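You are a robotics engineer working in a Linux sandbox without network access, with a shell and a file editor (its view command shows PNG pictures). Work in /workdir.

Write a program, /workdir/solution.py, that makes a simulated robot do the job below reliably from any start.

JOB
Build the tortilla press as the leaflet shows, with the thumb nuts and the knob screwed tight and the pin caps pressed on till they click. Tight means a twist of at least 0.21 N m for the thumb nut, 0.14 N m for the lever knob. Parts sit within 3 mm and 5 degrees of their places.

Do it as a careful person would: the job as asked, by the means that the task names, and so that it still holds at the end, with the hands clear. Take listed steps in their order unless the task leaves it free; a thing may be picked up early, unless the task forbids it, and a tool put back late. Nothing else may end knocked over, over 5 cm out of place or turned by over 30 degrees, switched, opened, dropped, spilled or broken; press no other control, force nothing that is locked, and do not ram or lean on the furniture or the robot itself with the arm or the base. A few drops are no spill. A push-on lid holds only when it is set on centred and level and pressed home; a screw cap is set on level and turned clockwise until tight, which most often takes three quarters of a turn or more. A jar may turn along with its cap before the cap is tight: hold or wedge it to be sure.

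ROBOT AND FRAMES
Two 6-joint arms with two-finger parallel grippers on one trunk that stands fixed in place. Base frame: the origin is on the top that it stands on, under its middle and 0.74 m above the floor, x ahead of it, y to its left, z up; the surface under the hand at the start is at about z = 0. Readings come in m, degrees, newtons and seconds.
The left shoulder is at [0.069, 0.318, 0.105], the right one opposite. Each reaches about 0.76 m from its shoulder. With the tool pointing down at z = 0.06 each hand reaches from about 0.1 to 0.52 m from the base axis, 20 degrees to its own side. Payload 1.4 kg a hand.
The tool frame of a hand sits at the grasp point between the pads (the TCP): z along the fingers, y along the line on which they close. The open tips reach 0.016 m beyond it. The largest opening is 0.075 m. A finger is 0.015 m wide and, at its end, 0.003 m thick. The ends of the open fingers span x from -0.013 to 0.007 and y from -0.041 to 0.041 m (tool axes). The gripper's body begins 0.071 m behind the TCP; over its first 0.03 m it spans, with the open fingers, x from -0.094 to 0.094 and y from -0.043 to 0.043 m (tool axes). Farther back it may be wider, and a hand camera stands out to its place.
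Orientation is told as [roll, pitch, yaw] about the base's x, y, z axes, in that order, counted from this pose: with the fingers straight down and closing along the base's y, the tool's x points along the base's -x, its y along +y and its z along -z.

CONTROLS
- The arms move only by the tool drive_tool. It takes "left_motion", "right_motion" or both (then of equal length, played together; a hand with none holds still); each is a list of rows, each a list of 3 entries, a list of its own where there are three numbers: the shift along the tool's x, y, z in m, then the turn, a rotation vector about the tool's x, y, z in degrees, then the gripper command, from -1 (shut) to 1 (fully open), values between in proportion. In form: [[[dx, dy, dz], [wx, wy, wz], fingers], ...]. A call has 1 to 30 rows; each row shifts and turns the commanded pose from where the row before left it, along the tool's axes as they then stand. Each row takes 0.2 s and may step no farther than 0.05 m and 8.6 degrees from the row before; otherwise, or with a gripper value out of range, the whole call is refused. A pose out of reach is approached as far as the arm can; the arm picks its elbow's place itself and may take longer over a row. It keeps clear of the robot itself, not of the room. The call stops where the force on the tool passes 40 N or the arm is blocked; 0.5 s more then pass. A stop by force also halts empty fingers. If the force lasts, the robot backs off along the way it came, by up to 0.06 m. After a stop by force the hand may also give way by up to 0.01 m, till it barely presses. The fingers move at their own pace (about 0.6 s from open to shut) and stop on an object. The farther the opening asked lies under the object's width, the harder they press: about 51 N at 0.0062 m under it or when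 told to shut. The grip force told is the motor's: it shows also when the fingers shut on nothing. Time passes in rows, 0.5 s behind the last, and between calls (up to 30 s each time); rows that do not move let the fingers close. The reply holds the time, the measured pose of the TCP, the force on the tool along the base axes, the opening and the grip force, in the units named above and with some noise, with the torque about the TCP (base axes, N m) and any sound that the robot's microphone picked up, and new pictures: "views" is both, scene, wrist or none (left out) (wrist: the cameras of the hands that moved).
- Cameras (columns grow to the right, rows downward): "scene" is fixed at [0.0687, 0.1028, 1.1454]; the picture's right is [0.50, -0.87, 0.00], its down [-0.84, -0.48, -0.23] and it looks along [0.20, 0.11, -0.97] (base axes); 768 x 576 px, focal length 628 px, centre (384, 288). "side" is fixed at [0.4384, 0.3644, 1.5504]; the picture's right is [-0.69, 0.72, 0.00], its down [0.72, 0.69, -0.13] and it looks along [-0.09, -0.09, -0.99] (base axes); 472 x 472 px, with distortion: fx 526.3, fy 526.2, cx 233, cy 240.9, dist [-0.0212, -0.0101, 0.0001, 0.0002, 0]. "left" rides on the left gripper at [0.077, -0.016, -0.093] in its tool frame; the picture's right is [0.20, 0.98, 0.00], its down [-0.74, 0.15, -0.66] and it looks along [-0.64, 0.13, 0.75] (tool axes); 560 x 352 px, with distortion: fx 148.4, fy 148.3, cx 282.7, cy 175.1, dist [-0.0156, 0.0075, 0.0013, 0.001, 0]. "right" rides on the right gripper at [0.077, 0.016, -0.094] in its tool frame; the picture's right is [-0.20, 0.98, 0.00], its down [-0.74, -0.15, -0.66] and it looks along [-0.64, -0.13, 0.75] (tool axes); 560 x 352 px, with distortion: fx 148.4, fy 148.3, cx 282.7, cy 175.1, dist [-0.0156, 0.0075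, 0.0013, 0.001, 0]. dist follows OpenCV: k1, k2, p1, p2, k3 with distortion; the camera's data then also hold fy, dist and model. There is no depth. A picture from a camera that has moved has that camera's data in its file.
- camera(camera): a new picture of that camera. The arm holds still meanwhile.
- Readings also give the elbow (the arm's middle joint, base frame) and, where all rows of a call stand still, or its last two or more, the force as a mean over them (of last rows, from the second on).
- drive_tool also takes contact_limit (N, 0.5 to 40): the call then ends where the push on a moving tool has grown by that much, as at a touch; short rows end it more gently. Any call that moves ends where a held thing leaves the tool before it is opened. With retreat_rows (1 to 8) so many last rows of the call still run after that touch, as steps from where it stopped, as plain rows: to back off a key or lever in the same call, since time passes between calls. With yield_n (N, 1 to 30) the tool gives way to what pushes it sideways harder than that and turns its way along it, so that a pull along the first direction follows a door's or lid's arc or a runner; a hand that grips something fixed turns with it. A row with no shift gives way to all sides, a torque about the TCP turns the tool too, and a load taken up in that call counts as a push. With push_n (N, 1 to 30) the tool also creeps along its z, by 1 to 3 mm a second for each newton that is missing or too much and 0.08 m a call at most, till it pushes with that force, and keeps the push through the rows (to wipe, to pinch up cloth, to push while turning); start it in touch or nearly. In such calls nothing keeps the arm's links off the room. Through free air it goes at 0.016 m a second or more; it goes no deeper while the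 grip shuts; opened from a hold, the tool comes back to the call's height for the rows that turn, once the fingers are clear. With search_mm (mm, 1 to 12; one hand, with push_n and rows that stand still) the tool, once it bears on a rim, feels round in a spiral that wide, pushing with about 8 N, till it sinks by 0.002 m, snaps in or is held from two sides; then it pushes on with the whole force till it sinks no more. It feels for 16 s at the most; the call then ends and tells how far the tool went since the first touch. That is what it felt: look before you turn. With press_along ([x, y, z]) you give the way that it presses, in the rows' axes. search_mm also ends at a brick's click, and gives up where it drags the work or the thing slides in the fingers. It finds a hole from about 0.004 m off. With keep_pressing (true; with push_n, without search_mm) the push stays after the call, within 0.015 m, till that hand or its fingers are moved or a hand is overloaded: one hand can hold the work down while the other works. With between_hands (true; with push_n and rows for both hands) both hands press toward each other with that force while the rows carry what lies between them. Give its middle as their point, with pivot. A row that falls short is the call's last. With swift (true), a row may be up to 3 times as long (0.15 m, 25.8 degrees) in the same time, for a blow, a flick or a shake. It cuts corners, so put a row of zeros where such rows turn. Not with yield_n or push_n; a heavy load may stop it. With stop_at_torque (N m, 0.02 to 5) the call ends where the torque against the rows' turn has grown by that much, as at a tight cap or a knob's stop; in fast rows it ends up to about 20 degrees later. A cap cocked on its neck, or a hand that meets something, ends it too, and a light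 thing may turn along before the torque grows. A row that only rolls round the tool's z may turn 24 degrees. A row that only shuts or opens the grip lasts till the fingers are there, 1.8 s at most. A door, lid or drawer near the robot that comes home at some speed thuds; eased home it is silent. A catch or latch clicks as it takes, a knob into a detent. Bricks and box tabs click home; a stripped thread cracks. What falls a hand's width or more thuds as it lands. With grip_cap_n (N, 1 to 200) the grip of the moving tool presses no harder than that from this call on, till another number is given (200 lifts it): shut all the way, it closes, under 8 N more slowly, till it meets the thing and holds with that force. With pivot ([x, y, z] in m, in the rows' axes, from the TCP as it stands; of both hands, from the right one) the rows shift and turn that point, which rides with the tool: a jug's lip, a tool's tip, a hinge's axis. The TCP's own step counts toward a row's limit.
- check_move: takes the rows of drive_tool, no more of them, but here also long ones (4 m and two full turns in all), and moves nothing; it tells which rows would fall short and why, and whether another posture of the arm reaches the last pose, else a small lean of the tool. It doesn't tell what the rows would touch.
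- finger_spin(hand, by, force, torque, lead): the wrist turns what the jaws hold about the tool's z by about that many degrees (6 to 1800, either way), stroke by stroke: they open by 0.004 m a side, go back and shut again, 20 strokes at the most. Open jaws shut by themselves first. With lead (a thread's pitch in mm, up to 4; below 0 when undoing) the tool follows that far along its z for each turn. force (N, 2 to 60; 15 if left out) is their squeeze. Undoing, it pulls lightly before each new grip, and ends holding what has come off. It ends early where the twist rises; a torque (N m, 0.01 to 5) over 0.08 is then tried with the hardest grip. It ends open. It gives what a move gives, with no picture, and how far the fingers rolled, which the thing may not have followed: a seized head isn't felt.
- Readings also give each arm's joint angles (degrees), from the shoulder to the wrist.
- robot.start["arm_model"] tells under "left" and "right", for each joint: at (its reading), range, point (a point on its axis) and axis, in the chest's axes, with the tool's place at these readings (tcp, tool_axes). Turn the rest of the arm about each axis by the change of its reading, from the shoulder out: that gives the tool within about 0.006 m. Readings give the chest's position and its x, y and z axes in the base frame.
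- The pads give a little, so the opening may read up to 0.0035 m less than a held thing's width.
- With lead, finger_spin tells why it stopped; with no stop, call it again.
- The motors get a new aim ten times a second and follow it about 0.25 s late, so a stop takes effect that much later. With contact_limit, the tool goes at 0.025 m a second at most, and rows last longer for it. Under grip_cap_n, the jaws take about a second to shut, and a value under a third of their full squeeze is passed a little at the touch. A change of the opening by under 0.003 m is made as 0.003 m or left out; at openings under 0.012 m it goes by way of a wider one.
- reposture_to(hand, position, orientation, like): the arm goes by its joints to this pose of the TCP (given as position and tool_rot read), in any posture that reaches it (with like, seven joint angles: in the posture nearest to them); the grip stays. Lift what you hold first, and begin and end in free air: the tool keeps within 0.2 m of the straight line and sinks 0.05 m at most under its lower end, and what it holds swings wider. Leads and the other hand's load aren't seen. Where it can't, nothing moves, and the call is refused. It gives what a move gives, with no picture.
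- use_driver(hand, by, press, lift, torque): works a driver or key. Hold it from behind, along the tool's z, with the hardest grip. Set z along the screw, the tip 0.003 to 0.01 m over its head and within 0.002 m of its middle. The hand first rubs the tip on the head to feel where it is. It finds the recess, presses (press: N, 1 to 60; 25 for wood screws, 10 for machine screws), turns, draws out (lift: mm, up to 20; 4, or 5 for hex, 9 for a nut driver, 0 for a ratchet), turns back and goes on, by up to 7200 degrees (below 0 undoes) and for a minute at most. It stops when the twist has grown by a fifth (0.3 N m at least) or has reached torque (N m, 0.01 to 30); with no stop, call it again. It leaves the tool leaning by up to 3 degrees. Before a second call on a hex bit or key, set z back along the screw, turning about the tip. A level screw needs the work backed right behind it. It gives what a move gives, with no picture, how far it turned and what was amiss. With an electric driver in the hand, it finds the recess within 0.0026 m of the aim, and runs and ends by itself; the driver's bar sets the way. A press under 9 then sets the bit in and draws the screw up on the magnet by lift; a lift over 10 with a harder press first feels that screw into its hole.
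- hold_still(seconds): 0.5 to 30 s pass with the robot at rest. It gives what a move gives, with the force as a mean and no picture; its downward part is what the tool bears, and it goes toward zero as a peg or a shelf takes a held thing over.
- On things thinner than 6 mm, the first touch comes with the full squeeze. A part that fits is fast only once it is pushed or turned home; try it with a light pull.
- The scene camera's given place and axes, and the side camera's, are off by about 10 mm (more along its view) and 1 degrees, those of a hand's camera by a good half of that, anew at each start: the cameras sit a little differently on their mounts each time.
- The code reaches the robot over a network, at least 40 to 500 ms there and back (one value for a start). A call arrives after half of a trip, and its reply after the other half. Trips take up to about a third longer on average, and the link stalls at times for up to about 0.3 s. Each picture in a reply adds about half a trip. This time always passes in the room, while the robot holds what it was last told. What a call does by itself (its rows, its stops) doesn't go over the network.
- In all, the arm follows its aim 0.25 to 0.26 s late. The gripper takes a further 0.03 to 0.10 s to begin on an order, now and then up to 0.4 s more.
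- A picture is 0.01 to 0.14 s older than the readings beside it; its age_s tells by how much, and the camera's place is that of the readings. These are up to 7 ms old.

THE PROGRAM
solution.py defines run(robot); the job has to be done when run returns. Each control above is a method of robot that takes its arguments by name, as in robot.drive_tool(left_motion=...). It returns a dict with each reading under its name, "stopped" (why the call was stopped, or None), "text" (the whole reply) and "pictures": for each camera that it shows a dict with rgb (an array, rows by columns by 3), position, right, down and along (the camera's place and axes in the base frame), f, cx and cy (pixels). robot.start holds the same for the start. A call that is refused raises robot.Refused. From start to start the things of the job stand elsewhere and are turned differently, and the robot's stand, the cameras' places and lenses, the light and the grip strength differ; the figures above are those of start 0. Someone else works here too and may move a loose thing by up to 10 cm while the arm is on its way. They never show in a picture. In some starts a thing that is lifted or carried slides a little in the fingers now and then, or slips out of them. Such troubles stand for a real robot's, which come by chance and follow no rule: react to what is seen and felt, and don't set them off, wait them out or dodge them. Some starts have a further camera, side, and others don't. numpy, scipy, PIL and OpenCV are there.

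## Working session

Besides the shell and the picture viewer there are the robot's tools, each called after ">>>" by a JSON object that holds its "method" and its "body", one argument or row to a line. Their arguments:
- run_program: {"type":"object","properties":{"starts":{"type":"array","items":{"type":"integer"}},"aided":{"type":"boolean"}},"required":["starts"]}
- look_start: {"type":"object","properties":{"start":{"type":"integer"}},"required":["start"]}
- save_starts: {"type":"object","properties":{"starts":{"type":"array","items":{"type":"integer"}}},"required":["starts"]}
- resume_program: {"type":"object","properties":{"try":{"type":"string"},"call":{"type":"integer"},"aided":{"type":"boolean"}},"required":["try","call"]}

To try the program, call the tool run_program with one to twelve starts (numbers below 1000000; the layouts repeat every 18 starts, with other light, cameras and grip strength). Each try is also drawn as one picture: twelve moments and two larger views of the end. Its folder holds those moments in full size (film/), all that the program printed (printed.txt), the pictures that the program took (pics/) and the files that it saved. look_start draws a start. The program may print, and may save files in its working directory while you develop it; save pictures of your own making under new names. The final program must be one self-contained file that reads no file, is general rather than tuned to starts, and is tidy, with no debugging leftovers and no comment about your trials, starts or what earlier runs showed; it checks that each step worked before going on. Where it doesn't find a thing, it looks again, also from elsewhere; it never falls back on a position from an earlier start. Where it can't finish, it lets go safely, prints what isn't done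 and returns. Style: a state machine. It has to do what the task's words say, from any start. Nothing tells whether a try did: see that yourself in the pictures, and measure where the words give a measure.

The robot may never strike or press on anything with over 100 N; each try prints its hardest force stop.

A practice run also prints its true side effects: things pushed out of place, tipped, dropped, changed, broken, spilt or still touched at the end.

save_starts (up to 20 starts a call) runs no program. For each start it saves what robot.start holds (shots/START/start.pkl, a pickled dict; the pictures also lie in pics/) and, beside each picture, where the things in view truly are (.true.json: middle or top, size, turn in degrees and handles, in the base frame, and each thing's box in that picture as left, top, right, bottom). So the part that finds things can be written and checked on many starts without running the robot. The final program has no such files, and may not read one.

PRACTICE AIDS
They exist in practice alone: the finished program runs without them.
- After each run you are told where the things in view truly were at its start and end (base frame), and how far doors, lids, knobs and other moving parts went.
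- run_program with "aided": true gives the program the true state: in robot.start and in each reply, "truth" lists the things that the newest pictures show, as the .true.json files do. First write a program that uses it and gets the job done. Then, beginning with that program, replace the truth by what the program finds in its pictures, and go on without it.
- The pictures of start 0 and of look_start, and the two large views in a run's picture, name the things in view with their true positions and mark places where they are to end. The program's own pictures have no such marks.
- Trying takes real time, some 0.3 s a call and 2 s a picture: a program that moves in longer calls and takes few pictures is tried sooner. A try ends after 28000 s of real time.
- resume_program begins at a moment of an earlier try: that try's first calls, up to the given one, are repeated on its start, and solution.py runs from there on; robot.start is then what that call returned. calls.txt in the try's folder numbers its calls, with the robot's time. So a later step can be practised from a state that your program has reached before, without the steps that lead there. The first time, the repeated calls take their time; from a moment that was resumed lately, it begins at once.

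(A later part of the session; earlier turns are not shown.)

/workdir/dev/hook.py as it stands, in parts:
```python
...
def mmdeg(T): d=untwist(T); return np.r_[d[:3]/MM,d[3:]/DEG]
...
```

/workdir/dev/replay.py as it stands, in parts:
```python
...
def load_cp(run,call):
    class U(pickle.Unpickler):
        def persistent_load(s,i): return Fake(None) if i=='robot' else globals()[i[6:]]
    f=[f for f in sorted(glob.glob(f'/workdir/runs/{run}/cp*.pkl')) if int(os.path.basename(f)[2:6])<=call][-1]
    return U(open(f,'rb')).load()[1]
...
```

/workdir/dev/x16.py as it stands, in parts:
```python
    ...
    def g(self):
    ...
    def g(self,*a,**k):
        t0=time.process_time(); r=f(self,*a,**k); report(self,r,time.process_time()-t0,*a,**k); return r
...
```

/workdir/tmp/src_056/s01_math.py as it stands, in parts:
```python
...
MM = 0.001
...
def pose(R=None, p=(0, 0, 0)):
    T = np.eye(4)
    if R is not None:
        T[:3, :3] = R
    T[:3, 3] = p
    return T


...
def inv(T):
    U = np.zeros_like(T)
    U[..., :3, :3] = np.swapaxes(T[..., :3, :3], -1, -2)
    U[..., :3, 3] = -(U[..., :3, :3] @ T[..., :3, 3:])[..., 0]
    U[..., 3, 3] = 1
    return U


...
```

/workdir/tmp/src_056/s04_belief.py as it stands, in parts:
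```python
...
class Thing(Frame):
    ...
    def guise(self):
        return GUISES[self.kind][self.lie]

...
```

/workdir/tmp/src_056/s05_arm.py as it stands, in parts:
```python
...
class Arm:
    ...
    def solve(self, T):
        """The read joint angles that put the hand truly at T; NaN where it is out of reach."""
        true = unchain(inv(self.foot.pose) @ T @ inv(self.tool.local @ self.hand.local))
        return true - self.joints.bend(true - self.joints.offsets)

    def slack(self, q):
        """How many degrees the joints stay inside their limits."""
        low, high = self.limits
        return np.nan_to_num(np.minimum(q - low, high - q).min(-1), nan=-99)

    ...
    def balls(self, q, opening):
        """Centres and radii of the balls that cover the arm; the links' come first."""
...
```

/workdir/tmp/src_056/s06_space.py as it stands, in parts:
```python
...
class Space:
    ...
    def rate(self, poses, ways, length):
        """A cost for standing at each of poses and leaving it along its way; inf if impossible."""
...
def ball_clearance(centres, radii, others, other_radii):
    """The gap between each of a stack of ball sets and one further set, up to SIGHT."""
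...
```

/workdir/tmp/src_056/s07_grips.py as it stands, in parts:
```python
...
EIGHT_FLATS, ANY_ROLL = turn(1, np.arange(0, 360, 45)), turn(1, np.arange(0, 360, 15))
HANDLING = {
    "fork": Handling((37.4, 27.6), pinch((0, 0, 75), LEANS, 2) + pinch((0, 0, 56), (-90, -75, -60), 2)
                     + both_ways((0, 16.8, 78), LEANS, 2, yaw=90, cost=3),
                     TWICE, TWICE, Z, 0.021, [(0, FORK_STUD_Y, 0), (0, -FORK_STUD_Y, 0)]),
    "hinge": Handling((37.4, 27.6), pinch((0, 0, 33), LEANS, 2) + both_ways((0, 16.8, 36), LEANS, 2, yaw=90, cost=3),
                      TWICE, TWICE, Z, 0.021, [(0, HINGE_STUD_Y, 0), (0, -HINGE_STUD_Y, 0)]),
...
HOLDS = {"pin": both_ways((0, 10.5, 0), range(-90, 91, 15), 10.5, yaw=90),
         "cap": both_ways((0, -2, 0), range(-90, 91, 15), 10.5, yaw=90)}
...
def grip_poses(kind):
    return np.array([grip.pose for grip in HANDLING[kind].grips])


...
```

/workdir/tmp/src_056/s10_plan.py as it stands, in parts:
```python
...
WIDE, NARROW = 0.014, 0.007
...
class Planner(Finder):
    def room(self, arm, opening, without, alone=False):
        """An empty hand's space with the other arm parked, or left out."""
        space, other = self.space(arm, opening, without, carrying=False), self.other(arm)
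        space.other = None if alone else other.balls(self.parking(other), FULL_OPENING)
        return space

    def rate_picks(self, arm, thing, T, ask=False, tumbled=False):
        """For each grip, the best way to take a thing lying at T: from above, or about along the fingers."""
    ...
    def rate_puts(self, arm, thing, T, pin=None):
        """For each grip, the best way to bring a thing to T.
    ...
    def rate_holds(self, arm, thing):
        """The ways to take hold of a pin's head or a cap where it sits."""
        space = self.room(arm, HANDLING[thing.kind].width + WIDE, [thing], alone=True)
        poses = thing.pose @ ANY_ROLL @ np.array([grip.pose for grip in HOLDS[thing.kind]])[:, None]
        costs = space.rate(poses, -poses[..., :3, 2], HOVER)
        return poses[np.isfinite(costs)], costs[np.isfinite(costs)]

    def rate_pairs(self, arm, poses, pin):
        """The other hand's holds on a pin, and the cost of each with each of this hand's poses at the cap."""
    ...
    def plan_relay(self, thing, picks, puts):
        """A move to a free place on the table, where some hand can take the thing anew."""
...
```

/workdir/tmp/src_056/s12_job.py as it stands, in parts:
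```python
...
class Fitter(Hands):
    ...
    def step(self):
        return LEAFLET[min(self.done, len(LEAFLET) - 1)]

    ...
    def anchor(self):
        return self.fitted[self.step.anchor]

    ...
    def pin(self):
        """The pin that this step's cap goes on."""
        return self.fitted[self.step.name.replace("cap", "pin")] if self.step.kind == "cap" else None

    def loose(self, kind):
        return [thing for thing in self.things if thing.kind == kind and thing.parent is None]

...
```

```bash
cd /workdir; sed -n 1990,2016p runs/056_start126/log.txt | grep "drive_tool l n=6\|drive_tool l n=10" | cut -c1-900; grep -n "^96[0-7]\b" runs/056_start126/calls.txt | cut -c1-400; ls runs/056_start126; grep -n "PLAN from" dev/hook.py; grep -rl "PLAN from" runs/05[4-6]*/log.txt
```

```text
[963 2186s] drive_tool l n=10 p=[246.76 283.73 113.19] lag=[-1.5 -1.3 -0.6] dq=[-0.1   0.21 -0.24  0.97 -0.18 -0.02] F=[-1.6, 9.2, 0.3] M=[0.09, 0.06, 0.02] w=22.4/51.0 r n=10 p=[240.57 215.62 107.67] lag=[-1.9  2.7  0.5] dq=[ 0.22 -0.21  0.23 -0.19  0.54 -0.25] F=[-0.3, -11.7, -0.2] M=[0.01, 0.01, 0.0] w=21.3/51.4   
960:960 2179.8 s drive_tool
961:961 2181.6 s drive_tool
962:962 2183.0 s drive_tool
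963:963 2185.6 s drive_tool
964:964 2187.5 s drive_tool
965:965 2189.1 s drive_tool
966:966 2190.7 s drive_tool
967:967 2192.6 s drive_tool
calls.txt
cp0043_113.90.pkl
cp0069_176.60.pkl
cp0103_249.40.pkl
cp0161_314.90.pkl
cp0218_497.90.pkl
cp0219_499.10.pkl
cp0276_555.90.pkl
cp0323_703.80.pkl
cp0324_704.90.pkl
cp0389_779.80.pkl
cp0440_945.50.pkl
cp0441_946.60.pkl
cp0511_1032.50.pkl
cp0548_1126.40.pkl
cp0605_1311.30.pkl
cp0606_1312.50.pkl
cp0648_1411.00.pkl
cp0747_1652.50.pkl
cp0796_1765.70.pkl
cp0801_1780.00.pkl
cp0825_1837.50.pkl
cp0870_1950.50.pkl
cp0918_2067.90.pkl
cp0970_2196.30.pkl
cp1100_2535.30.pkl
film
film.png
joints.txt
log.txt
ov0004_472.jpg
ov0007_560.jpg
ov0008_768.jpg
ov0012_560.jpg
ov0015_560.jpg
ov0018_560.jpg
ov0020_560.jpg
ov0022_560.jpg
ov0024_560.jpg
ov0026_560.jpg
ov0028_560.jpg
ov0032_560.jpg
ov0035_560.jpg
ov0038_560.jpg
ov0040_560.jpg
ov0042_560.jpg
ov0044_768.jpg
ov0048_560.jpg
ov0050_560.jpg
ov0057_560.jpg
ov0059_560.jpg
ov0062_560.jpg
ov0065_560.jpg
ov0068_560.jpg
ov0070_768.jpg
ov0079_560.jpg
ov0081_560.jpg
ov0087_560.jpg
ov0089_560.jpg
ov0092_560.jpg
ov0096_560.jpg
ov0099_560.jpg
ov0102_560.jpg
ov0104_768.jpg
ov0141_560.jpg
ov0144_560.jpg
ov0149_560.jpg
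ov0151_560.jpg
ov0155_560.jpg
ov0157_560.jpg
ov0160_560.jpg
ov0163_560.jpg
ov0165_560.jpg
ov0217_560.jpg
ov0220_768.jpg
ov0257_560.jpg
ov0259_560.jpg
ov0264_560.jpg
ov0266_560.jpg
ov0270_560.jpg
ov0272_560.jpg
ov0275_560.jpg
ov0278_560.jpg
ov0280_560.jpg
ov0293_560.jpg
ov0322_560.jpg
ov0325_768.jpg
ov0363_560.jpg
ov0365_560.jpg
ov0372_560.jpg
ov0374_560.jpg
ov0378_560.jpg
ov0381_560.jpg
ov0383_560.jpg
ov0385_560.jpg
ov0388_560.jpg
ov0391_560.jpg
ov0393_560.jpg
ov0410_560.jpg
ov0415_560.jpg
ov0439_560.jpg
ov0442_768.jpg
ov0480_560.jpg
ov0483_560.jpg
ov0490_560.jpg
ov0493_560.jpg
ov0497_560.jpg
ov0499_560.jpg
ov0500_768.jpg
ov0504_560.jpg
ov0510_560.jpg
ov0512_768.jpg
ov0515_560.jpg
ov0517_560.jpg
ov0520_560.jpg
ov0523_560.jpg
ov0526_560.jpg
ov0531_560.jpg
ov0534_560.jpg
ov0538_560.jpg
ov0541_560.jpg
ov0544_560.jpg
ov0547_560.jpg
ov0550_560.jpg
ov0552_560.jpg
ov0564_560.jpg
ov0579_560.jpg
ov0604_560.jpg
ov0607_768.jpg
ov0610_560.jpg
ov0612_560.jpg
ov0619_560.jpg
ov0622_560.jpg
ov0623_560.jpg
ov0627_560.jpg
ov0628_560.jpg
ov0632_560.jpg
ov0633_560.jpg
ov0637_560.jpg
ov0638_560.jpg
ov0642_560.jpg
ov0643_560.jpg
ov0646_560.jpg
ov0647_560.jpg
ov0650_560.jpg
ov0652_560.jpg
ov0655_560.jpg
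ov0658_560.jpg
ov0665_560.jpg
ov0666_560.jpg
ov0669_560.jpg
ov0670_560.jpg
ov0673_560.jpg
ov0674_560.jpg
ov0675_560.jpg
ov0676_560.jpg
ov0680_560.jpg
ov0682_560.jpg
ov0685_560.jpg
ov0687_560.jpg
ov0694_560.jpg
ov0695_560.jpg
ov0699_560.jpg
ov0700_560.jpg
ov0701_560.jpg
ov0702_560.jpg
ov0706_560.jpg
ov0708_560.jpg
ov0709_768.jpg
ov0712_560.jpg
ov0714_560.jpg
ov0722_560.jpg
ov0723_560.jpg
ov0727_560.jpg
ov0728_560.jpg
ov0730_560.jpg
ov0731_560.jpg
ov0734_560.jpg
ov0735_560.jpg
ov0745_560.jpg
ov0746_560.jpg
ov0748_768.jpg
ov0751_560.jpg
ov0754_560.jpg
ov0759_560.jpg
ov0761_560.jpg
ov0764_560.jpg
ov0772_560.jpg
ov0773_560.jpg
ov0775_560.jpg
ov0776_560.jpg
ov0780_560.jpg
ov0781_560.jpg
ov0794_560.jpg
ov0795_560.jpg
ov0798_560.jpg
ov0800_560.jpg
ov0802_768.jpg
ov0805_560.jpg
ov0807_560.jpg
ov0813_560.jpg
ov0815_560.jpg
ov0818_560.jpg
ov0821_560.jpg
ov0824_560.jpg
ov0826_768.jpg
ov0828_560.jpg
ov0831_560.jpg
ov0838_560.jpg
ov0841_560.jpg
ov0842_560.jpg
ov0846_560.jpg
ov0847_560.jpg
ov0851_560.jpg
ov0852_560.jpg
ov0855_560.jpg
ov0856_560.jpg
ov0864_560.jpg
ov0865_560.jpg
ov0868_560.jpg
ov0869_560.jpg
ov0872_560.jpg
ov0874_560.jpg
ov0875_768.jpg
ov0878_560.jpg
ov0881_560.jpg
ov0890_560.jpg
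ov0891_560.jpg
ov0894_560.jpg
ov0895_560.jpg
ov0899_560.jpg
ov0900_560.jpg
ov0902_560.jpg
ov0903_560.jpg
ov0916_560.jpg
ov0917_560.jpg
ov0919_768.jpg
ov0922_560.jpg
ov0925_560.jpg
ov0930_560.jpg
ov0932_560.jpg
ov0934_560.jpg
ov0941_560.jpg
ov0942_560.jpg
ov0946_560.jpg
ov0947_560.jpg
ov0949_560.jpg
ov0950_560.jpg
ov0954_560.jpg
ov0955_560.jpg
ov0968_560.jpg
ov0969_560.jpg
ov0975_560.jpg
ov0977_560.jpg
ov0983_560.jpg
ov0985_560.jpg
ov0998_560.jpg
ov1000_560.jpg
ov1006_560.jpg
ov1009_560.jpg
ov1020_560.jpg
ov1022_560.jpg
ov1028_560.jpg
ov1030_560.jpg
ov1043_560.jpg
ov1045_560.jpg
ov1051_560.jpg
ov1053_560.jpg
ov1065_560.jpg
ov1068_560.jpg
ov1076_560.jpg
ov1078_560.jpg
ov1084_560.jpg
ov1087_560.jpg
pics
printed.txt
solution.py
view0001.pkl
view0002.pkl
view0003.pkl
view0004.pkl
view0007.pkl
view0008.pkl
view0012.pkl
view0015.pkl
view0018.pkl
view0020.pkl
view0022.pkl
view0024.pkl
view0026.pkl
view0028.pkl
view0032.pkl
view0035.pkl
view0038.pkl
view0040.pkl
view0042.pkl
view0044.pkl
view0048.pkl
view0050.pkl
view0057.pkl
view0059.pkl
view0062.pkl
view0065.pkl
view0068.pkl
view0070.pkl
view0079.pkl
view0081.pkl
view0087.pkl
view0089.pkl
view0092.pkl
view0096.pkl
view0099.pkl
view0102.pkl
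view0104.pkl
view0141.pkl
view0144.pkl
view0149.pkl
view0151.pkl
view0155.pkl
view0157.pkl
view0160.pkl
view0163.pkl
view0165.pkl
view0217.pkl
view0220.pkl
view0257.pkl
view0259.pkl
view0264.pkl
view0266.pkl
view0270.pkl
view0272.pkl
view0275.pkl
view0278.pkl
view0280.pkl
view0293.pkl
view0322.pkl
view0325.pkl
view0363.pkl
view0365.pkl
view0372.pkl
view0374.pkl
view0378.pkl
view0381.pkl
view0383.pkl
view0385.pkl
view0388.pkl
view0391.pkl
view0393.pkl
view0410.pkl
view0415.pkl
view0439.pkl
view0442.pkl
view0480.pkl
view0483.pkl
view0490.pkl
view0492.pkl
view0493.pkl
view0497.pkl
view0499.pkl
view0500.pkl
view0503.pkl
view0504.pkl
view0510.pkl
view0512.pkl
view0515.pkl
view0517.pkl
view0520.pkl
view0523.pkl
view0526.pkl
view0531.pkl
view0534.pkl
view0538.pkl
view0541.pkl
view0544.pkl
view0547.pkl
view0550.pkl
view0552.pkl
view0564.pkl
view0579.pkl
view0604.pkl
view0607.pkl
view0610.pkl
view0612.pkl
view0619.pkl
view0622.pkl
view0623.pkl
view0627.pkl
view0628.pkl
view0632.pkl
view0633.pkl
view0637.pkl
view0638.pkl
view0642.pkl
view0643.pkl
view0646.pkl
view0647.pkl
view0650.pkl
view0652.pkl
view0655.pkl
view0658.pkl
view0665.pkl
view0666.pkl
view0669.pkl
view0670.pkl
view0673.pkl
view0674.pkl
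view0675.pkl
view0676.pkl
view0680.pkl
view0682.pkl
view0685.pkl
view0687.pkl
view0694.pkl
view0695.pkl
view0699.pkl
view0700.pkl
view0701.pkl
view0702.pkl
view0706.pkl
view0708.pkl
view0709.pkl
view0712.pkl
view0714.pkl
view0719.pkl
view0722.pkl
view0723.pkl
view0727.pkl
view0728.pkl
view0730.pkl
view0731.pkl
view0734.pkl
view0735.pkl
view0745.pkl
view0746.pkl
view0748.pkl
view0751.pkl
view0754.pkl
view0759.pkl
view0761.pkl
view0764.pkl
view0772.pkl
view0773.pkl
view0775.pkl
view0776.pkl
view0780.pkl
view0781.pkl
view0794.pkl
view0795.pkl
view0798.pkl
view0800.pkl
view0802.pkl
view0805.pkl
view0807.pkl
view0813.pkl
view0815.pkl
view0818.pkl
view0821.pkl
view0824.pkl
view0826.pkl
view0828.pkl
view0831.pkl
view0838.pkl
view0841.pkl
view0842.pkl
view0846.pkl
view0847.pkl
view0851.pkl
view0852.pkl
view0855.pkl
view0856.pkl
view0864.pkl
view0865.pkl
view0868.pkl
view0869.pkl
view0872.pkl
view0874.pkl
view0875.pkl
view0878.pkl
view0881.pkl
view0887.pkl
view0890.pkl
view0891.pkl
view0894.pkl
view0895.pkl
view0899.pkl
view0900.pkl
view0902.pkl
view0903.pkl
view0916.pkl
view0917.pkl
view0919.pkl
view0922.pkl
view0925.pkl
view0930.pkl
view0932.pkl
view0934.pkl
view0941.pkl
view0942.pkl
view0946.pkl
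view0947.pkl
view0949.pkl
view0950.pkl
view0954.pkl
view0955.pkl
view0968.pkl
view0969.pkl
view0975.pkl
view0977.pkl
view0983.pkl
view0985.pkl
view0998.pkl
view1000.pkl
view1006.pkl
view1009.pkl
view1020.pkl
view1022.pkl
view1028.pkl
view1030.pkl
view1043.pkl
view1045.pkl
view1051.pkl
view1053.pkl
view1065.pkl
view1068.pkl
view1076.pkl
view1078.pkl
view1084.pkl
view1087.pkl
88:            L('PLAN from',q0[a][0].round(1),'now',a.q.round(1)); [L('  row',i+1,x[0].round(1),(a.as_read(x[0])[:3,3]/MM).round(0)) for i,x in enumerate(p[:30])]
runs/055_start114/log.txt
runs/055_start115/log.txt
runs/055_start117/log.txt
runs/055_start119/log.txt
runs/055_start120/log.txt
runs/055_start122/log.txt
runs/056_start126/log.txt
runs/056_start129/log.txt
runs/056_start133/log.txt
runs/056_start135/log.txt
```

```bash
cd /workdir; grep -a "^\[96[12] .*drive_tool" runs/056_start126/log.txt | cut -c150-900; sed -n 75,95p dev/hook.py | cut -c1-260
```

```text
1, 0.02] w=22.4/50.7 r n=6 p=[240.98 214.68 108.2 ] lag=[ 11.36 -18.74  -5.29] dq=[-0.51 -0.33  1.31  1.56 -4.65 -0.26] F=[0.1, 0.0, -2.4] M=[-0.01, -0.04, -0.07] w=21.3/50.9   
.06, 0.04] w=22.4/50.8 r n=6 p=[240.57 215.48 108.4 ] lag=[ 25.44 -37.54 -13.05] dq=[-1.21 -0.36  2.12  3.62 -9.45 -0.33] F=[-0.6, -6.4, -0.8] M=[-0.09, -0.02, -0.11] w=21.3/51.3   right hand out of reach, approached as far as the arm can: row 4 (row 4: the arm would meet the other arm; short by 0.003 m and 1.0 degrees)
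    if robot.start['t']<0.5: return None
    DEV['robot']=robot; start=os.getcwd().split('_')[-1]
    files=sorted(f for f in glob.glob(f"/workdir/runs/*_{start}/cp*.pkl") if abs(float(f.split('_')[-1][:-4])-robot.start['t'])<0.011)
    exact=bool(files); files=files or sorted((f for f in glob.glob(f"/workdir/runs/{FROM}_{start}/cp*.pkl") if float(f.split('_')[-1][:-4])<robot.start['t']),key=os.path.basename)
    DEV['calls'],obj=_U(open(files[-1],'rb')).load()
    for a in obj.arms if not exact else []: a.take_reading(robot.start); a.aim,a.aim_known,a.opening=a.q,False,a.width
    pass; [setattr(a.joints,'load',[]) for a in obj.arms if not isinstance(a.joints.load,list)]; L('restored',files[-1]); return obj
_drive=Rig.drive
def drive(self,plans,**o):
    q0={a:(a.q.copy(),a.aim.copy()) for a in plans}
    st=_drive(self,plans,**o)
    if st and 'torque' not in st:
        for a,p in plans.items():
            L('PLAN from',q0[a][0].round(1),'now',a.q.round(1)); [L('  row',i+1,x[0].round(1),(a.as_read(x[0])[:3,3]/MM).round(0)) for i,x in enumerate(p[:30])]
    return st
Rig.drive=drive
_forget=Finder.forget
def forget(self,t): L('FORGET',t.kind,t.centre/MM); _forget(self,t)
Finder.forget=forget
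_scan=Finder.scan
def scan(self,*a,**k):
```

```bash
cd /workdir; sed -n 1,50p dev/hook.py | cut -c1-330; sed -n 961,963p runs/056_start126/joints.txt | cut -c1-300; head -3 runs/056_start126/joints.txt | cut -c1-300
```

```text
# ======================= development hook =======================
import os,sys,pickle,time,glob
np.set_printoptions(precision=2,suppress=True,linewidth=200)
_LOG=open('log.txt','w') if 'runs' in os.getcwd() else sys.stdout
DEV=dict(calls=0,pic=0,last=None,im=None,t=0)
def L(*a):
    print(f"[{DEV['calls']} {DEV['t']:.0f}s]",*a,file=_LOG); _LOG.flush()
def mmdeg(T): d=untwist(T); return np.r_[d[:3]/MM,d[3:]/DEG]
_call=Rig.call
def call(self,control,**kw):
    DEV['calls']+=1
    p0=[a.hand.pose for a in self.arms]; r=_call(self,control,**kw); DEV['t']=r['t']
    if 'views' in kw:
        i=int('right_motion' in kw); a=self.arms[i]; _save_view(self,a.name,r); L('picture',a.name,f'crept {apart(p0[i],a.hand.pose)[0]/MM:.1f}',r['stopped'] or '')
    else:
        s=control
        for a in self.arms:
            if a.name+'_motion' in kw or kw.get('hand')==a.name:
                s+=f" {a.name[0]} n={len(kw.get(a.name+'_motion',[]))} p={a.hand.pose[:3,3]/MM} lag={(a.as_read(a.q)[:3,3]-a.as_read(a.aim-(a.command(a.q)-a.q))[:3,3])/MM} dq={a.q-a.aim} F={r[a.name+'_wrist_force']} M={r[a.name+'_wrist_torque']} w={a.width/MM:.1f}/{r[a.name+'_finger_force']}"
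                with open('joints.txt','a') as f: print(a.name,len(kw.get(a.name+'_motion',[])),-sum(f[2][2] for f in a.joints.load)/9.81,int(a.aim_known),*a.q,*a.aim,*r[a.name+'_wrist_force'],*r[a.name+'_wrist_torque'],file=f)
        extra=[l for l in r['text'].split('\n') if not l.startswith(('left_','right_','left joints allow','right joints allow','t:','chest','stops so far'))]
        L(s,{k:v for k,v in kw.items() if 'motion' not in k and control!='reposture_to'} or '',r['stopped'] or '',' | '.join(extra)[:300])
    return r
Rig.call=call
def _save_view(self,camera,r):
    with open(f"view{DEV['calls']:04d}.pkl",'wb') as f: pickle.dump(dict(camera=camera,data={k:v for k,v in r['pictures'][camera].items() if k!='rgb'},truth=r.get('truth'),arms={a.name:(a.q,a.width,a.camera.pose,a.hand.pose,a.held and self.things.index(a.held)) for a in self.arms},things=[(t.kind,t.pose,t.parent is not None) for
    DEV['truth']=r.get('truth')
def picture(self,camera):
    DEV['calls']+=1; r=self.robot.camera(camera=camera); _save_view(self,camera,r); return Picture(r['pictures'][camera])
Rig.picture=picture
def _flush():
    if DEV['im'] is not None: cv2.imwrite(DEV['name'],DEV['im'][...,::-1],[cv2.IMWRITE_JPEG_QUALITY,88])
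_observe=Rig.observe
_fit_shape=fit_shape
def fit_shape(*a):
    f=_fit_shape(*a); DEV.setdefault('fits',[]).append(f); DEV['args']=a; return f
def observe(self,picture,viewer,thing,*a,**k):
    before=inv(viewer.pose)@thing.pose; t0=time.process_time(); DEV['fits']=[]
    fit=_observe(self,picture,viewer,thing,*a,**k); raw=fit or DEV['fits'][0]; _,shape,_,_,hidden=DEV['args']
    T=inv(viewer.pose)@thing.pose
    if DEV['last'] is not picture:
        DEV['last']=picture; DEV['im']=cv2.resize(picture.rgb,None,fx=2,fy=2,interpolation=cv2.INTER_CUBIC); DEV['name']=f"ov{DEV['calls']:04d}_{picture.size[0]}.jpg"
    U=T if fit or not raw else before@twist(raw.offset)
    i,_=picture.outline(shape,U,hidden,gap=2)
    for u in picture.project(apply(U,shape.rounded(i,inv(U)[:3,3]))): cv2.circle(DEV['im'],(int((u[0]*2+.5)*8),int((u[1]*2+.5)*8)),5,(0,255,0) if fit else (255,0,255),-1,cv2.LINE_AA,3)
    _flush()
    P=self.belief.relation(viewer,thing)[2]
    L('   see',thing.kind,('OK' if fit is DEV['fits'][0] else 'MOVED') if fit else 'NO',' '.join(f'{r.score:.2f}/{r.size:.0f}' if r else '-' for r in DEV['fits']),'d',mmdeg(inv(before)@U).round(1),'sd',np.sqrt(np.diag(P))/np.r_[[MM]*3,[DEG]*3],f'{time.process_time()-t0:.2f}s')
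    return fit
left 0 0.0 0 62.181066315757036 21.347695465191055 -7.672663436028172 75.71694792015613 0.7748038419081702 62.08831917751108 62.1528408394096 21.317464516949865 -7.630923494214529 75.70582069181852 0.7751032696583221 62.06009270761568 0.0 0.1 0.0 -0.01 -0.02 0.01
left 16 0.0 1 -0.19993748808149214 0.633446173293036 -5.482898804027569 85.34894469855624 -0.0161123173001767 89.49041424835468 0.0 0.0 -5.0 85.0 0.0 90.0 0.9 1.1 -2.5 0.0 -0.1 -0.02
right 0 0.0 0 0.3631360396863381 26.43307229389962 -16.88285628063791 82.54657494971102 0.5132965332293117 0.3629067152842486 0.37641999059982284 26.458617967757064 -16.9208545718072 82.55956515413946 0.4137847044917963 0.37617699098533386 -0.1 -0.5 -1.4 -0.01 0.02 0.0
```

```bash
cd /workdir; grep -n "STATE\|TROUBLE\|MOVE" runs/056_start134/log.txt | tail -42 | cut -c1-170; cat src/s07*
```

```text
1511:[665 1744s] STATE fetch lever
1526:[676 1772s] STATE set_down lever
1542:[685 1790s] STATE choose lever
1549:[686 1790s] MOVE left 0.56  [225.44 -82.16  16.73] way [0. 0. 1.] grip [ -2.  -0.  20.  -0. 165.   0.] 1.2s
1550:[686 1790s] STATE fetch lever
1565:[695 1812s] STATE fit lever
1574:[699 1825s]    see lever MOVED 0.49/271 0.52/254 0.59/174 d [-4.1  1.  -1.   2.7 -1.1 -0.6] sd [6.33 0.44 0.75 0.93 0.74 0.31] 0.20s
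1580:[703 1837s]    see lever MOVED 0.50/475 0.52/471 0.53/472 d [ 4.6 -0.2  0.6 -2.   1.   0.5] sd [0.34 0.33 0.26 0.32 0.11 0.13] 0.38s
1600:[713 1863s]    see lever MOVED 0.49/261 0.50/248 0.58/167 d [-1.9  1.  -0.6  3.  -0.8 -0.4] sd [6.68 0.45 0.8  0.87 0.75 0.3 ] 0.22s
1624:[725 1895s]    see lever MOVED 0.10/336 0.40/355 0.43/358 d [ 1.  -0.   1.8 -2.5  9.1  0.1] sd [0.54 0.51 0.44 0.47 0.15 0.18] 0.33s
1664:[740 1925s] STATE tick_off lever
1667:[741 1926s] STATE review lever pin
1722:[766 1983s] STATE review lever pin
1735:[770 1992s] STATE choose lever pin
1739:[771 1992s] MOVE left 0.3  [430.88 419.6   11.15] way [0. 0. 1.] grip [   0.   12.   10.  123. -123.   10.] 0.8s
1740:[771 1992s] STATE fetch lever pin
1745:[774 2001s]    see pin MOVED 0.36/101 0.42/101 0.42/101 d [0.7 0.  0.  0.  0.  1.4] sd [0.28 0.4  0.39 0.15 0.15 0.48] 0.14s
1756:[783 2021s] STATE fit lever pin
1810:[807 2081s] STATE tick_off lever pin
1813:[808 2083s] STATE choose lever cap
1819:[809 2083s] TROUBLE no grip takes the cap to its place
1820:[809 2083s] STATE recover lever cap
1823:[811 2092s] STATE choose lever cap
1830:[812 2092s] TROUBLE no grip takes the cap to its place
1831:[812 2092s] STATE recover lever cap
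1832:[812 2092s] STATE choose lever cap
1839:[813 2092s] TROUBLE no grip takes the cap to its place
1840:[813 2092s] STATE recover lever cap
1841:[813 2092s] STATE choose lever cap
1848:[814 2092s] TROUBLE no grip takes the cap to its place
1849:[814 2092s] STATE recover lever cap
1850:[814 2092s] STATE choose lever cap
1857:[815 2092s] TROUBLE no grip takes the cap to its place
1858:[815 2092s] STATE recover lever cap
1859:[815 2092s] STATE choose lever cap
1866:[816 2092s] TROUBLE no grip takes the cap to its place
1867:[816 2092s] STATE recover lever cap
1868:[816 2092s] STATE choose lever cap
1875:[817 2092s] TROUBLE no grip takes the cap to its place
1876:[817 2092s] STATE recover lever cap
1877:[817 2092s] STATE choose lever cap
1884:[818 2092s] TROUBLE no grip takes the cap to its place
# ---------------------------------------------------------------------------------------------
# How each kind of part is gripped, lies and goes into its place
# ---------------------------------------------------------------------------------------------

Grip = namedtuple("Grip", "pose cost")
CLEARANCE = 0.006


class Handling(namedtuple("Handling", "widths grips turns seat_turns way travel marks")):
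    """A part goes in against its way, from travel off, which is CLEARANCE before it could touch.

    turns leave its shape as it is, seat_turns its fit. widths are those that its grips close on,
    marks the points that have to meet (both in mm).
    """

    @property
    def width(self):
        return max(self.widths) * MM

    @property
    def keys(self):
        return np.array(self.marks) * MM

    @property
    def weights(self):
        return 1 - 0.7 * np.abs(self.way)


def at(x=0, y=0, z=0):
    return shift(x * MM, y * MM, z * MM)


def pinch(point, leans, depth, yaw=0, tilt=0, cost=0.0):
    """Grips that close along y turned by yaw and tilt, with point (mm) that far beyond the TCP."""
    line = at(*point) @ turn(2, yaw) @ turn(0, tilt)
    return [Grip(line @ turn(1, lean) @ DOWN @ at(z=-depth), cost + (lean / 45) ** 2) for lean in leans]


def squared(grip):
    """A slightly tilted grip as it is once the fingers have turned the part flat against them."""
    closing, point = grip[:3, 1], apply(grip, PINCH)
    R = Rotation.from_rotvec(np.cross(closing, unit(closing * (1, 1, 0))) * (abs(closing[2]) < 0.5)).as_matrix()
    return pose(R, point - R @ point) @ grip


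def both_ways(point, leans, depth, yaw=0, **options):
    return pinch(point, leans, depth, yaw, **options) + pinch(point, leans, depth, yaw + 180, **options)


def low_pinch(point, depth, **options):
    """Grips on a flat part: those that lean far stand higher, to keep the fingers off the table."""
    higher = np.add(point, (0, 0, 2))
    return pinch(point, FINE_LEANS, depth, **options) + pinch(higher, (-54, -45, 45), depth, **options)


LEANS = (-60, -52, -45, -37, -30, -15, 0, 15, 30, 45)
FINE_LEANS = range(-36, 37, 9)
ONCE, TWICE, ALL_ROUND = turn(2, [0]), turn(2, [0, 180]), turn(2, np.arange(0, 360, 15))
EIGHT_FLATS, ANY_ROLL = turn(1, np.arange(0, 360, 45)), turn(1, np.arange(0, 360, 15))
HANDLING = {
    "fork": Handling((37.4, 27.6), pinch((0, 0, 75), LEANS, 2) + pinch((0, 0, 56), (-90, -75, -60), 2)
                     + both_ways((0, 16.8, 78), LEANS, 2, yaw=90, cost=3),
                     TWICE, TWICE, Z, 0.021, [(0, FORK_STUD_Y, 0), (0, -FORK_STUD_Y, 0)]),
    "hinge": Handling((37.4, 27.6), pinch((0, 0, 33), LEANS, 2) + both_ways((0, 16.8, 36), LEANS, 2, yaw=90, cost=3),
                      TWICE, TWICE, Z, 0.021, [(0, HINGE_STUD_Y, 0), (0, -HINGE_STUD_Y, 0)]),
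    "plate": Handling([28], [grip for x, cost in ((7.5, 0), (-4, 1), (-15, 2.5))
                             for grip in both_ways((x, 0, 34), range(-60, 43, 6), 3, cost=cost)],
                      ONCE, ONCE, Z, 0.037, [(PLATE_HOLE_X, 0, 20), (PEGS_X, 0, 0)]),
    "lever": Handling((28, 22), [grip for x in (0, -30, 30, -60, 60, -85)
                                 for grip in both_ways((x, 0, 12), LEANS, 8, cost=(x / 50) ** 2)]
                      + [grip for x in (60, 85, 108) for end, yaw in ((-x, 0), (x, 180))
                         for grip in pinch((end, 0, 14), range(-48, -27, 4), 8, yaw, cost=1 + (x / 50) ** 2)],
                      ONCE, ONCE, Z, 0.03, [(LEVER_HOLE_X, 0, 0), (LEVER_STUD_X, 0, 0)]),
    "pad": Handling((28, 17), [grip for x in (0, -26, 26) for grip in low_pinch((x, 0, 11), 10, cost=abs(x) / 20)]
                    + [grip for x in (0, -26, 26) for tilt in (-14, 14)
                       for grip in pinch((x, 0, 14), FINE_LEANS, 10, tilt=tilt, cost=5 + abs(x) / 20)],
                    TWICE, TWICE, Z, 0.018, [(25, 0, 0), (-25, 0, 0)]),
    "nut": Handling([27], low_pinch((0, 0, 11), 10.5), ALL_ROUND, ALL_ROUND, Z, 0.017, [(0, 0, 0)]),
    "knob": Handling([35], pinch((0, 0, 23), LEANS, 6), ALL_ROUND, ALL_ROUND, Z, 0.017, [(0, 0, 0)]),
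    "pin": Handling([21.4], both_ways((0, 10.5, 0), FINE_LEANS, 10.5, yaw=90),
                    EIGHT_FLATS, ANY_ROLL, Y, 0.059, [(0, -SHANK, 0)]),
    "cap": Handling((21.9, 18), both_ways((0, -2, 0), FINE_LEANS, 10.5, yaw=90)
                    + both_ways((0, 0, 0), (0, 22), 10, cost=2),
                    EIGHT_FLATS, ANY_ROLL, -Y, 0.0215, [(0, CAP_HALF, 0)]),
}

SCREWED, SWIVELLING, WATCHED = ("nut", "knob"), ("plate", "lever"), ("plate", "lever", "pin")
HOLDS = {"pin": both_ways((0, 10.5, 0), range(-90, 91, 15), 10.5, yaw=90),
         "cap": both_ways((0, -2, 0), range(-90, 91, 15), 10.5, yaw=90)}


def all_round(points, depth, steep=0.7, **options):
    """Grips from every side about one closing line; those cost more that are not steep enough to set a part upright."""
    poses = [grip.pose @ roll for point in points for grip in pinch(point, range(0, 360, 9), depth, **options)
             for roll in TWICE]
    return [Grip(T, 4.0 * (-T[2, 2] < steep)) for T in poses]


TUMBLED_GRIPS = {"fork": all_round([(0, 0, 45), (0, 0, 75)], 6), "hinge": all_round([(0, 0, 25), (0, 0, 35)], 6),
                 "lever": all_round([(-30, 0, 11), (30, 0, 11)], 8, tilt=90),
                 "pad": all_round([(-26, 0, 8.5), (26, 0, 8.5)], 8, tilt=90),
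                 "nut": all_round([(0, 0, 8), (0, 0, 5.5)], 10.5, steep=0.9), "knob": all_round([(0, 0, 22)], 9),
                 "pin": all_round([(0, 7, 0)], 10.5, yaw=90), "cap": all_round([(0, -3, 0), (0, 3, 0)], 10.5, yaw=90)}

MASSES = {"plate": 0.53, "fork": 0.32, "hinge": 0.27, "lever": 0.12, "nut": 0.055, "pin": 0.05,
          "pad": 0.04, "knob": 0.03, "cap": 0.01}
# How far a part may sit from its place, as deviations in mm and degrees.
PLAY = {"fork": ((0.5, 0.5, 0.1), (0.1, 0.1, 0.4)), "hinge": ((0.5, 0.5, 0.1), (0.1, 0.1, 0.4)),
        "plate": ((1, 1.5, 0.1), (0.1, 0.1, 1)), "lever": ((1, 1.5, 0.3), (0.3, 0.3, 1)),
        "pad": ((0.6, 0.6, 0.1), (0.1, 0.1, 1)), "nut": (0.3, 0.2), "knob": (0.3, 0.2),
        "pin": ((0.5, 1.5, 0.5), (1, 30, 1)), "cap": ((0.5, 1.5, 0.5), (1, 30, 1))}
CENTRES_OF_MASS = {"plate": (0.0075, 0, 0.015), "fork": (0, 0, 0.026), "hinge": (0, 0, 0.01)}


def spiral(step, axis=2, yaw=0.0):
    """Poses spread evenly (step in mm) across an axis, ever farther out and turned a little to and fro."""
    angles = np.arange(11) * 137.5
    arms = np.outer(step * MM * np.sqrt(np.arange(11)), X)
    return raised(turn(2, yaw * np.sin(angles * 2 * DEG)), 1, (turn(axis, angles)[:, :3, :3] @ arms[..., None])[..., 0])


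# Where to try next, from its supposed place, when a part has come down on a rim.
SIDEWAYS = np.array([at(y=1.2 * step) for step in (0, 1, -1, 2, -2, 3, -3, 4, -4)])
TAPS = {"plate": SIDEWAYS, "lever": SIDEWAYS, "fork": spiral(1.1, yaw=0.9), "hinge": spiral(1.1, yaw=0.8),
        "pad": spiral(1.1, yaw=1.5), "nut": spiral(0.9), "knob": spiral(0.9),
        "pin": spiral(1.6, 1), "cap": spiral(1.6, 1)}


# The leaflet's steps: each part with its place on a part that is already there.
Step = namedtuple("Step", "name kind anchor seat")
LEAFLET = [
    Step("lever bracket", "fork", "base", at(FORK_X, 0, BOARD_TOP)),
    Step("hinge bracket", "hinge", "base", at(HINGE_X, 0, BOARD_TOP)),
    *(Step(f"thumb nut {n}", "nut", "base", at(x, y, BOARD_TOP + FOOT)) for n, (x, y) in enumerate(STUDS, 1)),
    Step("plate", "plate", "base", at(0, 0, BOARD_TOP)),
    Step("hinge pin", "pin", "hinge bracket", at(0, EAR_OUTSIDE, HINGE_HOLE_Z)),
    Step("hinge cap", "cap", "hinge bracket", at(0, -EAR_OUTSIDE - CAP_HALF, HINGE_HOLE_Z)),
    Step("wear pad", "pad", "plate", at(PEGS_X, 0, RIB_TOP)),
    Step("lever", "lever", "base", at(FORK_X - LEVER_HOLE_X, 0, BOARD_TOP + RIB_TOP + PAD_TOP)),
    Step("lever pin", "pin", "lever bracket", at(0, EAR_OUTSIDE, FORK_HOLE_Z)),
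    Step("lever cap", "cap", "lever bracket", at(0, -EAR_OUTSIDE - CAP_HALF, FORK_HOLE_Z)),
    Step("knob", "knob", "lever", at(LEVER_STUD_X, 0, LEVER_TOP)),
]


def grip_poses(kind):
    return np.array([grip.pose for grip in HANDLING[kind].grips])


def grip_costs(kind):
    return np.array([grip.cost for grip in HANDLING[kind].grips])
```

```bash
cd /workdir/dev; export OMP_NUM_THREADS=1; cat replay.py | head -30 | cut -c1-260; ls ../runs/056_start134/cp* | tail -3; cat > t_134.py <<'E'
from replay import *
import glob
def cp(run,call):
    import pickle
    f=glob.glob(f'/workdir/runs/{run}/cp{call:04d}_*.pkl')[0]
    return load_cp(f)
E
grep -n "def load_cp" -A8 replay.py | cut -c1-200
```

```text
from t_s2 import *
def views(run):
    vs=sorted(glob.glob(f'/workdir/runs/{run}/view*.pkl'))
    fs=sorted((f for f in glob.glob(f'/workdir/runs/{run}/pics/*.png') if '/000_' not in f),key=lambda f:int(os.path.basename(f).split('_')[0]))
    return {int(v[-8:-4]):(v,f) for v,f in zip(vs,fs)}
def load_view(vf):
    v=pickle.load(open(vf[0],'rb')); d=dict(v['data']); d['rgb']=cv2.imread(vf[1])[...,::-1].copy(); return v,Picture(d)
def load_cp(run,call):
    class U(pickle.Unpickler):
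        def persistent_load(s,i): return Fake(None) if i=='robot' else globals()[i[6:]]
    f=[f for f in sorted(glob.glob(f'/workdir/runs/{run}/cp*.pkl')) if int(os.path.basename(f)[2:6])<=call][-1]
    return U(open(f,'rb')).load()[1]
def rig_at(run,call,vs=None):
    "the last checkpoint before a view, with arms and things set as they were at that view"
    vs=vs or views(run); call=max(c for c in vs if c<=call); v,p=load_view(vs[call]); job=load_cp(run,call)
    pool=job.things+job.missing; job.things=[]
    for k,T,fitted in v['things']:
        t=min((t for t in pool if t.kind==k),key=lambda t:norm(t.pose[:3,3]-T[:3,3])); pool.remove(t); job.things.append(t); t.want=T
    job.missing=pool
    for a in job.arms:
        q,a.width,C,H,held=v['arms'][a.name]; a.joints.move_to(q); a.aim=q; a.opening=a.width; a.hand.local=inv(a.tool.pose)@H; a.camera.local=inv(H)@C
        a.held=None if held is None else job.things[held]
        if a.held: a.held.parent=a.hand
    for t in sorted(job.things,key=lambda t:t.parent is not None): t.local=t.want if t.parent is None else inv(t.parent.pose)@t.want
    return job,v,p
../runs/056_start134/cp0741_1926.50.pkl
../runs/056_start134/cp0808_2082.80.pkl
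../runs/056_start134/cp0819_2102.80.pkl
8:def load_cp(run,call):
9-    class U(pickle.Unpickler):
10-        def persistent_load(s,i): return Fake(None) if i=='robot' else globals()[i[6:]]
11-    f=[f for f in sorted(glob.glob(f'/workdir/runs/{run}/cp*.pkl')) if int(os.path.basename(f)[2:6])<=call][-1]
12-    return U(open(f,'rb')).load()[1]
13-def rig_at(run,call,vs=None):
14-    "the last checkpoint before a view, with arms and things set as they were at that view"
15-    vs=vs or views(run); call=max(c for c in vs if c<=call); v,p=load_view(vs[call]); job=load_cp(run,call)
16-    pool=job.things+job.missing; job.things=[]
```

```bash
cd /workdir/dev; export OMP_NUM_THREADS=1; cat > t_134.py <<'E'
from replay import *
for run,call in (('056_start134',808),('056_start126',918),('056_start125',9999)):
    job=load_cp(run,call)
    if call==9999:
        import glob
        for f in sorted(glob.glob(f'/workdir/runs/{run}/cp*.pkl')):
            job=load_cp(run,int(os.path.basename(f)[2:6]))
            if job.done==12: break
    print(run,job.step.name,'walls',job.walls)
    for a in job.arms: print(a.name,'offsets',a.joints.offsets.round(1),'foot',mmdeg(inv(a.mount)@a.foot.pose).round(1))
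    print('pin',job.pin.pose[:3,3]/MM,job.pin.pose[:3,1])
    L_,R_=job.arms; T=job.anchor.pose@job.step.seat; cap=job.loose('cap')[0]
    how=HANDLING['cap']; poses=T@how.seat_turns@grip_poses('cap')[:,None]
    c=job.room(R_,how.width+NARROW,[cap],job.pin).rate(poses,T[:3,:3]@how.way,how.travel); good=np.isfinite(c)
    print('right puts',good.sum(),c.min())
    holds,hc=job.rate_holds(L_,job.pin); print('left holds',len(holds),hc.min(initial=np.inf))
    allp=job.pin.pose@ANY_ROLL@np.array([g.pose for g in HOLDS['pin']])[:,None]
    print(' reachable',(L_.slack(L_.solve(allp))>1.5).sum())
    if len(holds):
        qs,oq=R_.solve(poses[good]),L_.solve(holds); balls,(others,radii)=R_.balls(qs,0.03),L_.balls(oq,0.03)
        gaps=np.array([ball_clearance(*balls,c_,radii) for c_ in others]); print(' best gaps',np.sort(gaps.max(1))[::-1][:10]/MM)
        print(oq.round(0)[:12])
E
python t_134.py
```

```text
056_start134 lever cap walls [0.7398 0.9418 0.4458]Traceback (most recent call last):
  File "/workdir/dev/t_134.py", line 10, in <module>
    for a in job.arms: print(a.name,'offsets',a.joints.offsets.round(1),'foot',mmdeg(inv(a.mount)@a.foot.pose).round(1))
                                                                               ^^^^^
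NameError: name 'mmdeg' is not defined
```

```bash
cd /workdir/dev; export OMP_NUM_THREADS=1; sed -i '1a def mmdeg(T): d=untwist(T); return np.r_[d[:3]/MM,d[3:]/DEG]' t_134.py; python t_134.py
```

```text
056_start134 lever cap walls [0.7398 0.9418 0.4458]
left offsets [-0.3  0.3 -0.2 -2.2  0.2  2. ] foot [ 0.4 -1.9 -0.3  0.  -1.  -0.3]
right offsets [-0.3  0.2 -1.9 -4.   1.3 -0.4] foot [-20.7  -5.2  -4.4  -0.2  -0.8  -0.3]
pin [240.2442 273.5905 103.3872] [0.0079 0.9999 0.01  ]
right puts 13 0.07986623978135944
left holds 18 0.1785828846727353
 reachable 64
 best gaps [40.     30.7576 29.6542 27.6033 25.6881 24.2593 23.7053 22.8081 21.6674 18.6916]
[[ -10.  -51.   52.   65.   20. -102.]
 [  -7.  -35.   42.   73.   17.  -99.]
 [  29.  -68.   63.   55.  -19.  -71.]
 [  18.  -51.   53.   61.   -9.  -76.]
 [  13.  -35.   43.   69.   -3.  -80.]
 [  48.  -48.   61.   58.  -42.  -46.]
 [  36.  -39.   52.   63.  -29.  -56.]
 [  28.  -27.   43.   71.  -20.  -63.]
 [  52.  -26.   56.   64.  -52.  -27.]
 [  45.  -22.   49.   68.  -41.  -38.]
 [  38.  -15.   42.   74.  -32.  -48.]
 [  52.   -5.   50.   72.  -56.   -8.]]
056_start126 lever cap walls [0.7327 0.948  0.4398]
left offsets [-0.1  0.1  0.4  2.7  0.6 -0.9] foot [12.7  0.1 -3.5  0.  -1.1 -0.1]
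right offsets [ 0.2  0.4 -0.  -2.5 -0.3  2.3] foot [-9.  -2.8  1.3 -0.1 -1.1  0.2]
pin [251.5994 273.0162 103.7003] [0.0023 1.     0.0008]
right puts 17 0.08585942800681706
left holds 23 0.09337068139759955
 reachable 70
 best gaps [32.7474 30.9294 28.6865 28.622  27.5664 25.631  24.0594 22.2131 21.906  21.7805]
[[ -12.  -51.   51.   61.   20. -100.]
 [  -8.  -35.   41.   68.   16.  -97.]
 [   9.  -19.   32.   75.   -1.  -80.]
 [  27.  -68.   62.   51.  -19.  -69.]
 [  17.  -51.   52.   57.   -9.  -74.]
 [  12.  -35.   42.   65.   -4.  -78.]
 [  22.  -15.   33.   75.  -14.  -67.]
 [  47.  -49.   60.   54.  -43.  -44.]
 [  36.  -39.   51.   59.  -30.  -54.]
 [  27.  -28.   42.   66.  -20.  -61.]
 [  52.  -27.   56.   59.  -52.  -24.]
 [  44.  -23.   49.   64.  -41.  -36.]]
056_start125 lever cap walls [0.7329 0.9421 0.4432]
left offsets [-0.1  0.1 -0.  -1.9  0.5  3.2] foot [-1.8 -1.8  1.9  0.  -0.5 -0.1]
right offsets [ 0.   0.6 -0.8 -0.6 -0.1 -1.4] foot [ 1.5  1.  -0.5 -0.1 -0.8  0. ]
pin [249.6442 265.6264 103.4482] [0.0464 0.9989 0.0062]
right puts 17 0.0698001506156547
left holds 25 0.1202386637883743
 reachable 63
 best gaps [40.     40.     40.     40.     40.     40.     40.     37.1298 36.1635 36.0027]
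[[ -12.  -48.   52.   61.   19. -102.]
 [  -9.  -32.   41.   70.   16. -100.]
 [   6.  -17.   32.   77.   -0.  -85.]
 [  21.  -64.   64.   50.  -17.  -76.]
 [  14.  -47.   53.   58.   -8.  -79.]
 [   9.  -32.   42.   67.   -3.  -82.]
 [  19.  -12.   32.   77.  -14.  -72.]
 [  51.  -55.   71.   45.  -56.  -48.]
 [  40.  -47.   62.   52.  -41.  -54.]
 [  31.  -37.   52.   59.  -29.  -61.]
 [  24.  -25.   42.   68.  -20.  -67.]
 [  52.  -26.   63.   51.  -64.  -23.]]
```

```bash
cd /workdir/dev; export OMP_NUM_THREADS=1; cat > t_134b.py <<'E'
from replay import *
job=load_cp('056_start134',808); job.park=lambda a:None; job.set_fingers=lambda a,o:None
L_,R_=job.arms; T=job.anchor.pose@job.step.seat; cap=job.loose('cap')[0]; print(cap.centre,cap.lie,cap.guise.upright, len(job.loose('cap')))
puts={a:job.rate_puts(a,cap,T,job.pin) for a in job.arms}
for a in job.arms: print(a.name,'puts',puts[a].costs.round(1)); print('  picks',job.rate_picks(a,cap,cap.pose).costs.round(1))
how=HANDLING['cap']; poses=T@how.seat_turns@grip_poses('cap')[:,None]
c=job.room(R_,how.width+NARROW,[cap],job.pin).rate(poses,T[:3,:3]@how.way,how.travel)
for i,j in zip(*np.nonzero(np.isfinite(c))): print(i,j,c[i,j].round(2),R_.solve(poses[i,j]).round(0),job.rate_pairs(R_,poses[i,j][None],job.pin)[1].min().round(2))
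picks={a:job.rate_picks(a,cap,cap.pose) for a in job.arms}
print(job.plan_relay(cap,picks,puts))
E
python t_134b.py
```

```text
[0.5102 0.134  0.0111] 0 True 1
left puts [inf inf inf inf inf inf inf inf inf inf inf inf inf inf inf inf inf inf inf inf inf inf]
  picks [inf inf inf inf inf inf inf inf inf inf inf inf inf inf inf inf inf inf inf inf inf inf]
right puts [3.6 5.2 inf inf inf inf inf inf inf inf inf inf inf inf inf inf 7.7 3.7 inf inf inf inf]
  picks [inf inf inf inf inf inf inf inf inf inf inf inf inf inf inf inf inf inf inf inf inf inf]
0 0 0.09 [ 67.  47. -45.  59.  13. -18.] 3.73
0 20 0.15 [ 84.  33.   3.   1. -41. -48.] 3.44
0 21 0.08 [ 81.  32.  -7.  20. -29. -36.] 4.2
0 22 0.08 [ 76.  34. -17.  34. -16. -28.] 5.5
0 23 0.09 [ 72.  39. -29.  46.  -2. -22.] 5.62
1 20 0.69 [ 85.  39. -12.  18. -48. -42.] inf
1 21 0.21 [ 82.  41. -24.  37. -35. -31.] 5.02
1 22 0.27 [ 78.  45. -38.  53. -21. -25.] 5.75
1 23 1.53 [ 73.  56. -64.  72.  -6. -21.] 7.14
2 21 0.46 [ 83.  55. -51.  61. -40. -25.] inf
16 19 3.74 [ 82.  29.  25. -27. -53. 116.] 3.96
17 18 2.42 [ 79.  36.  33. -64. -45.  92.] 2.4
17 19 0.84 [ 78.  28.  31. -38. -42. 111.] 2.9
None
```

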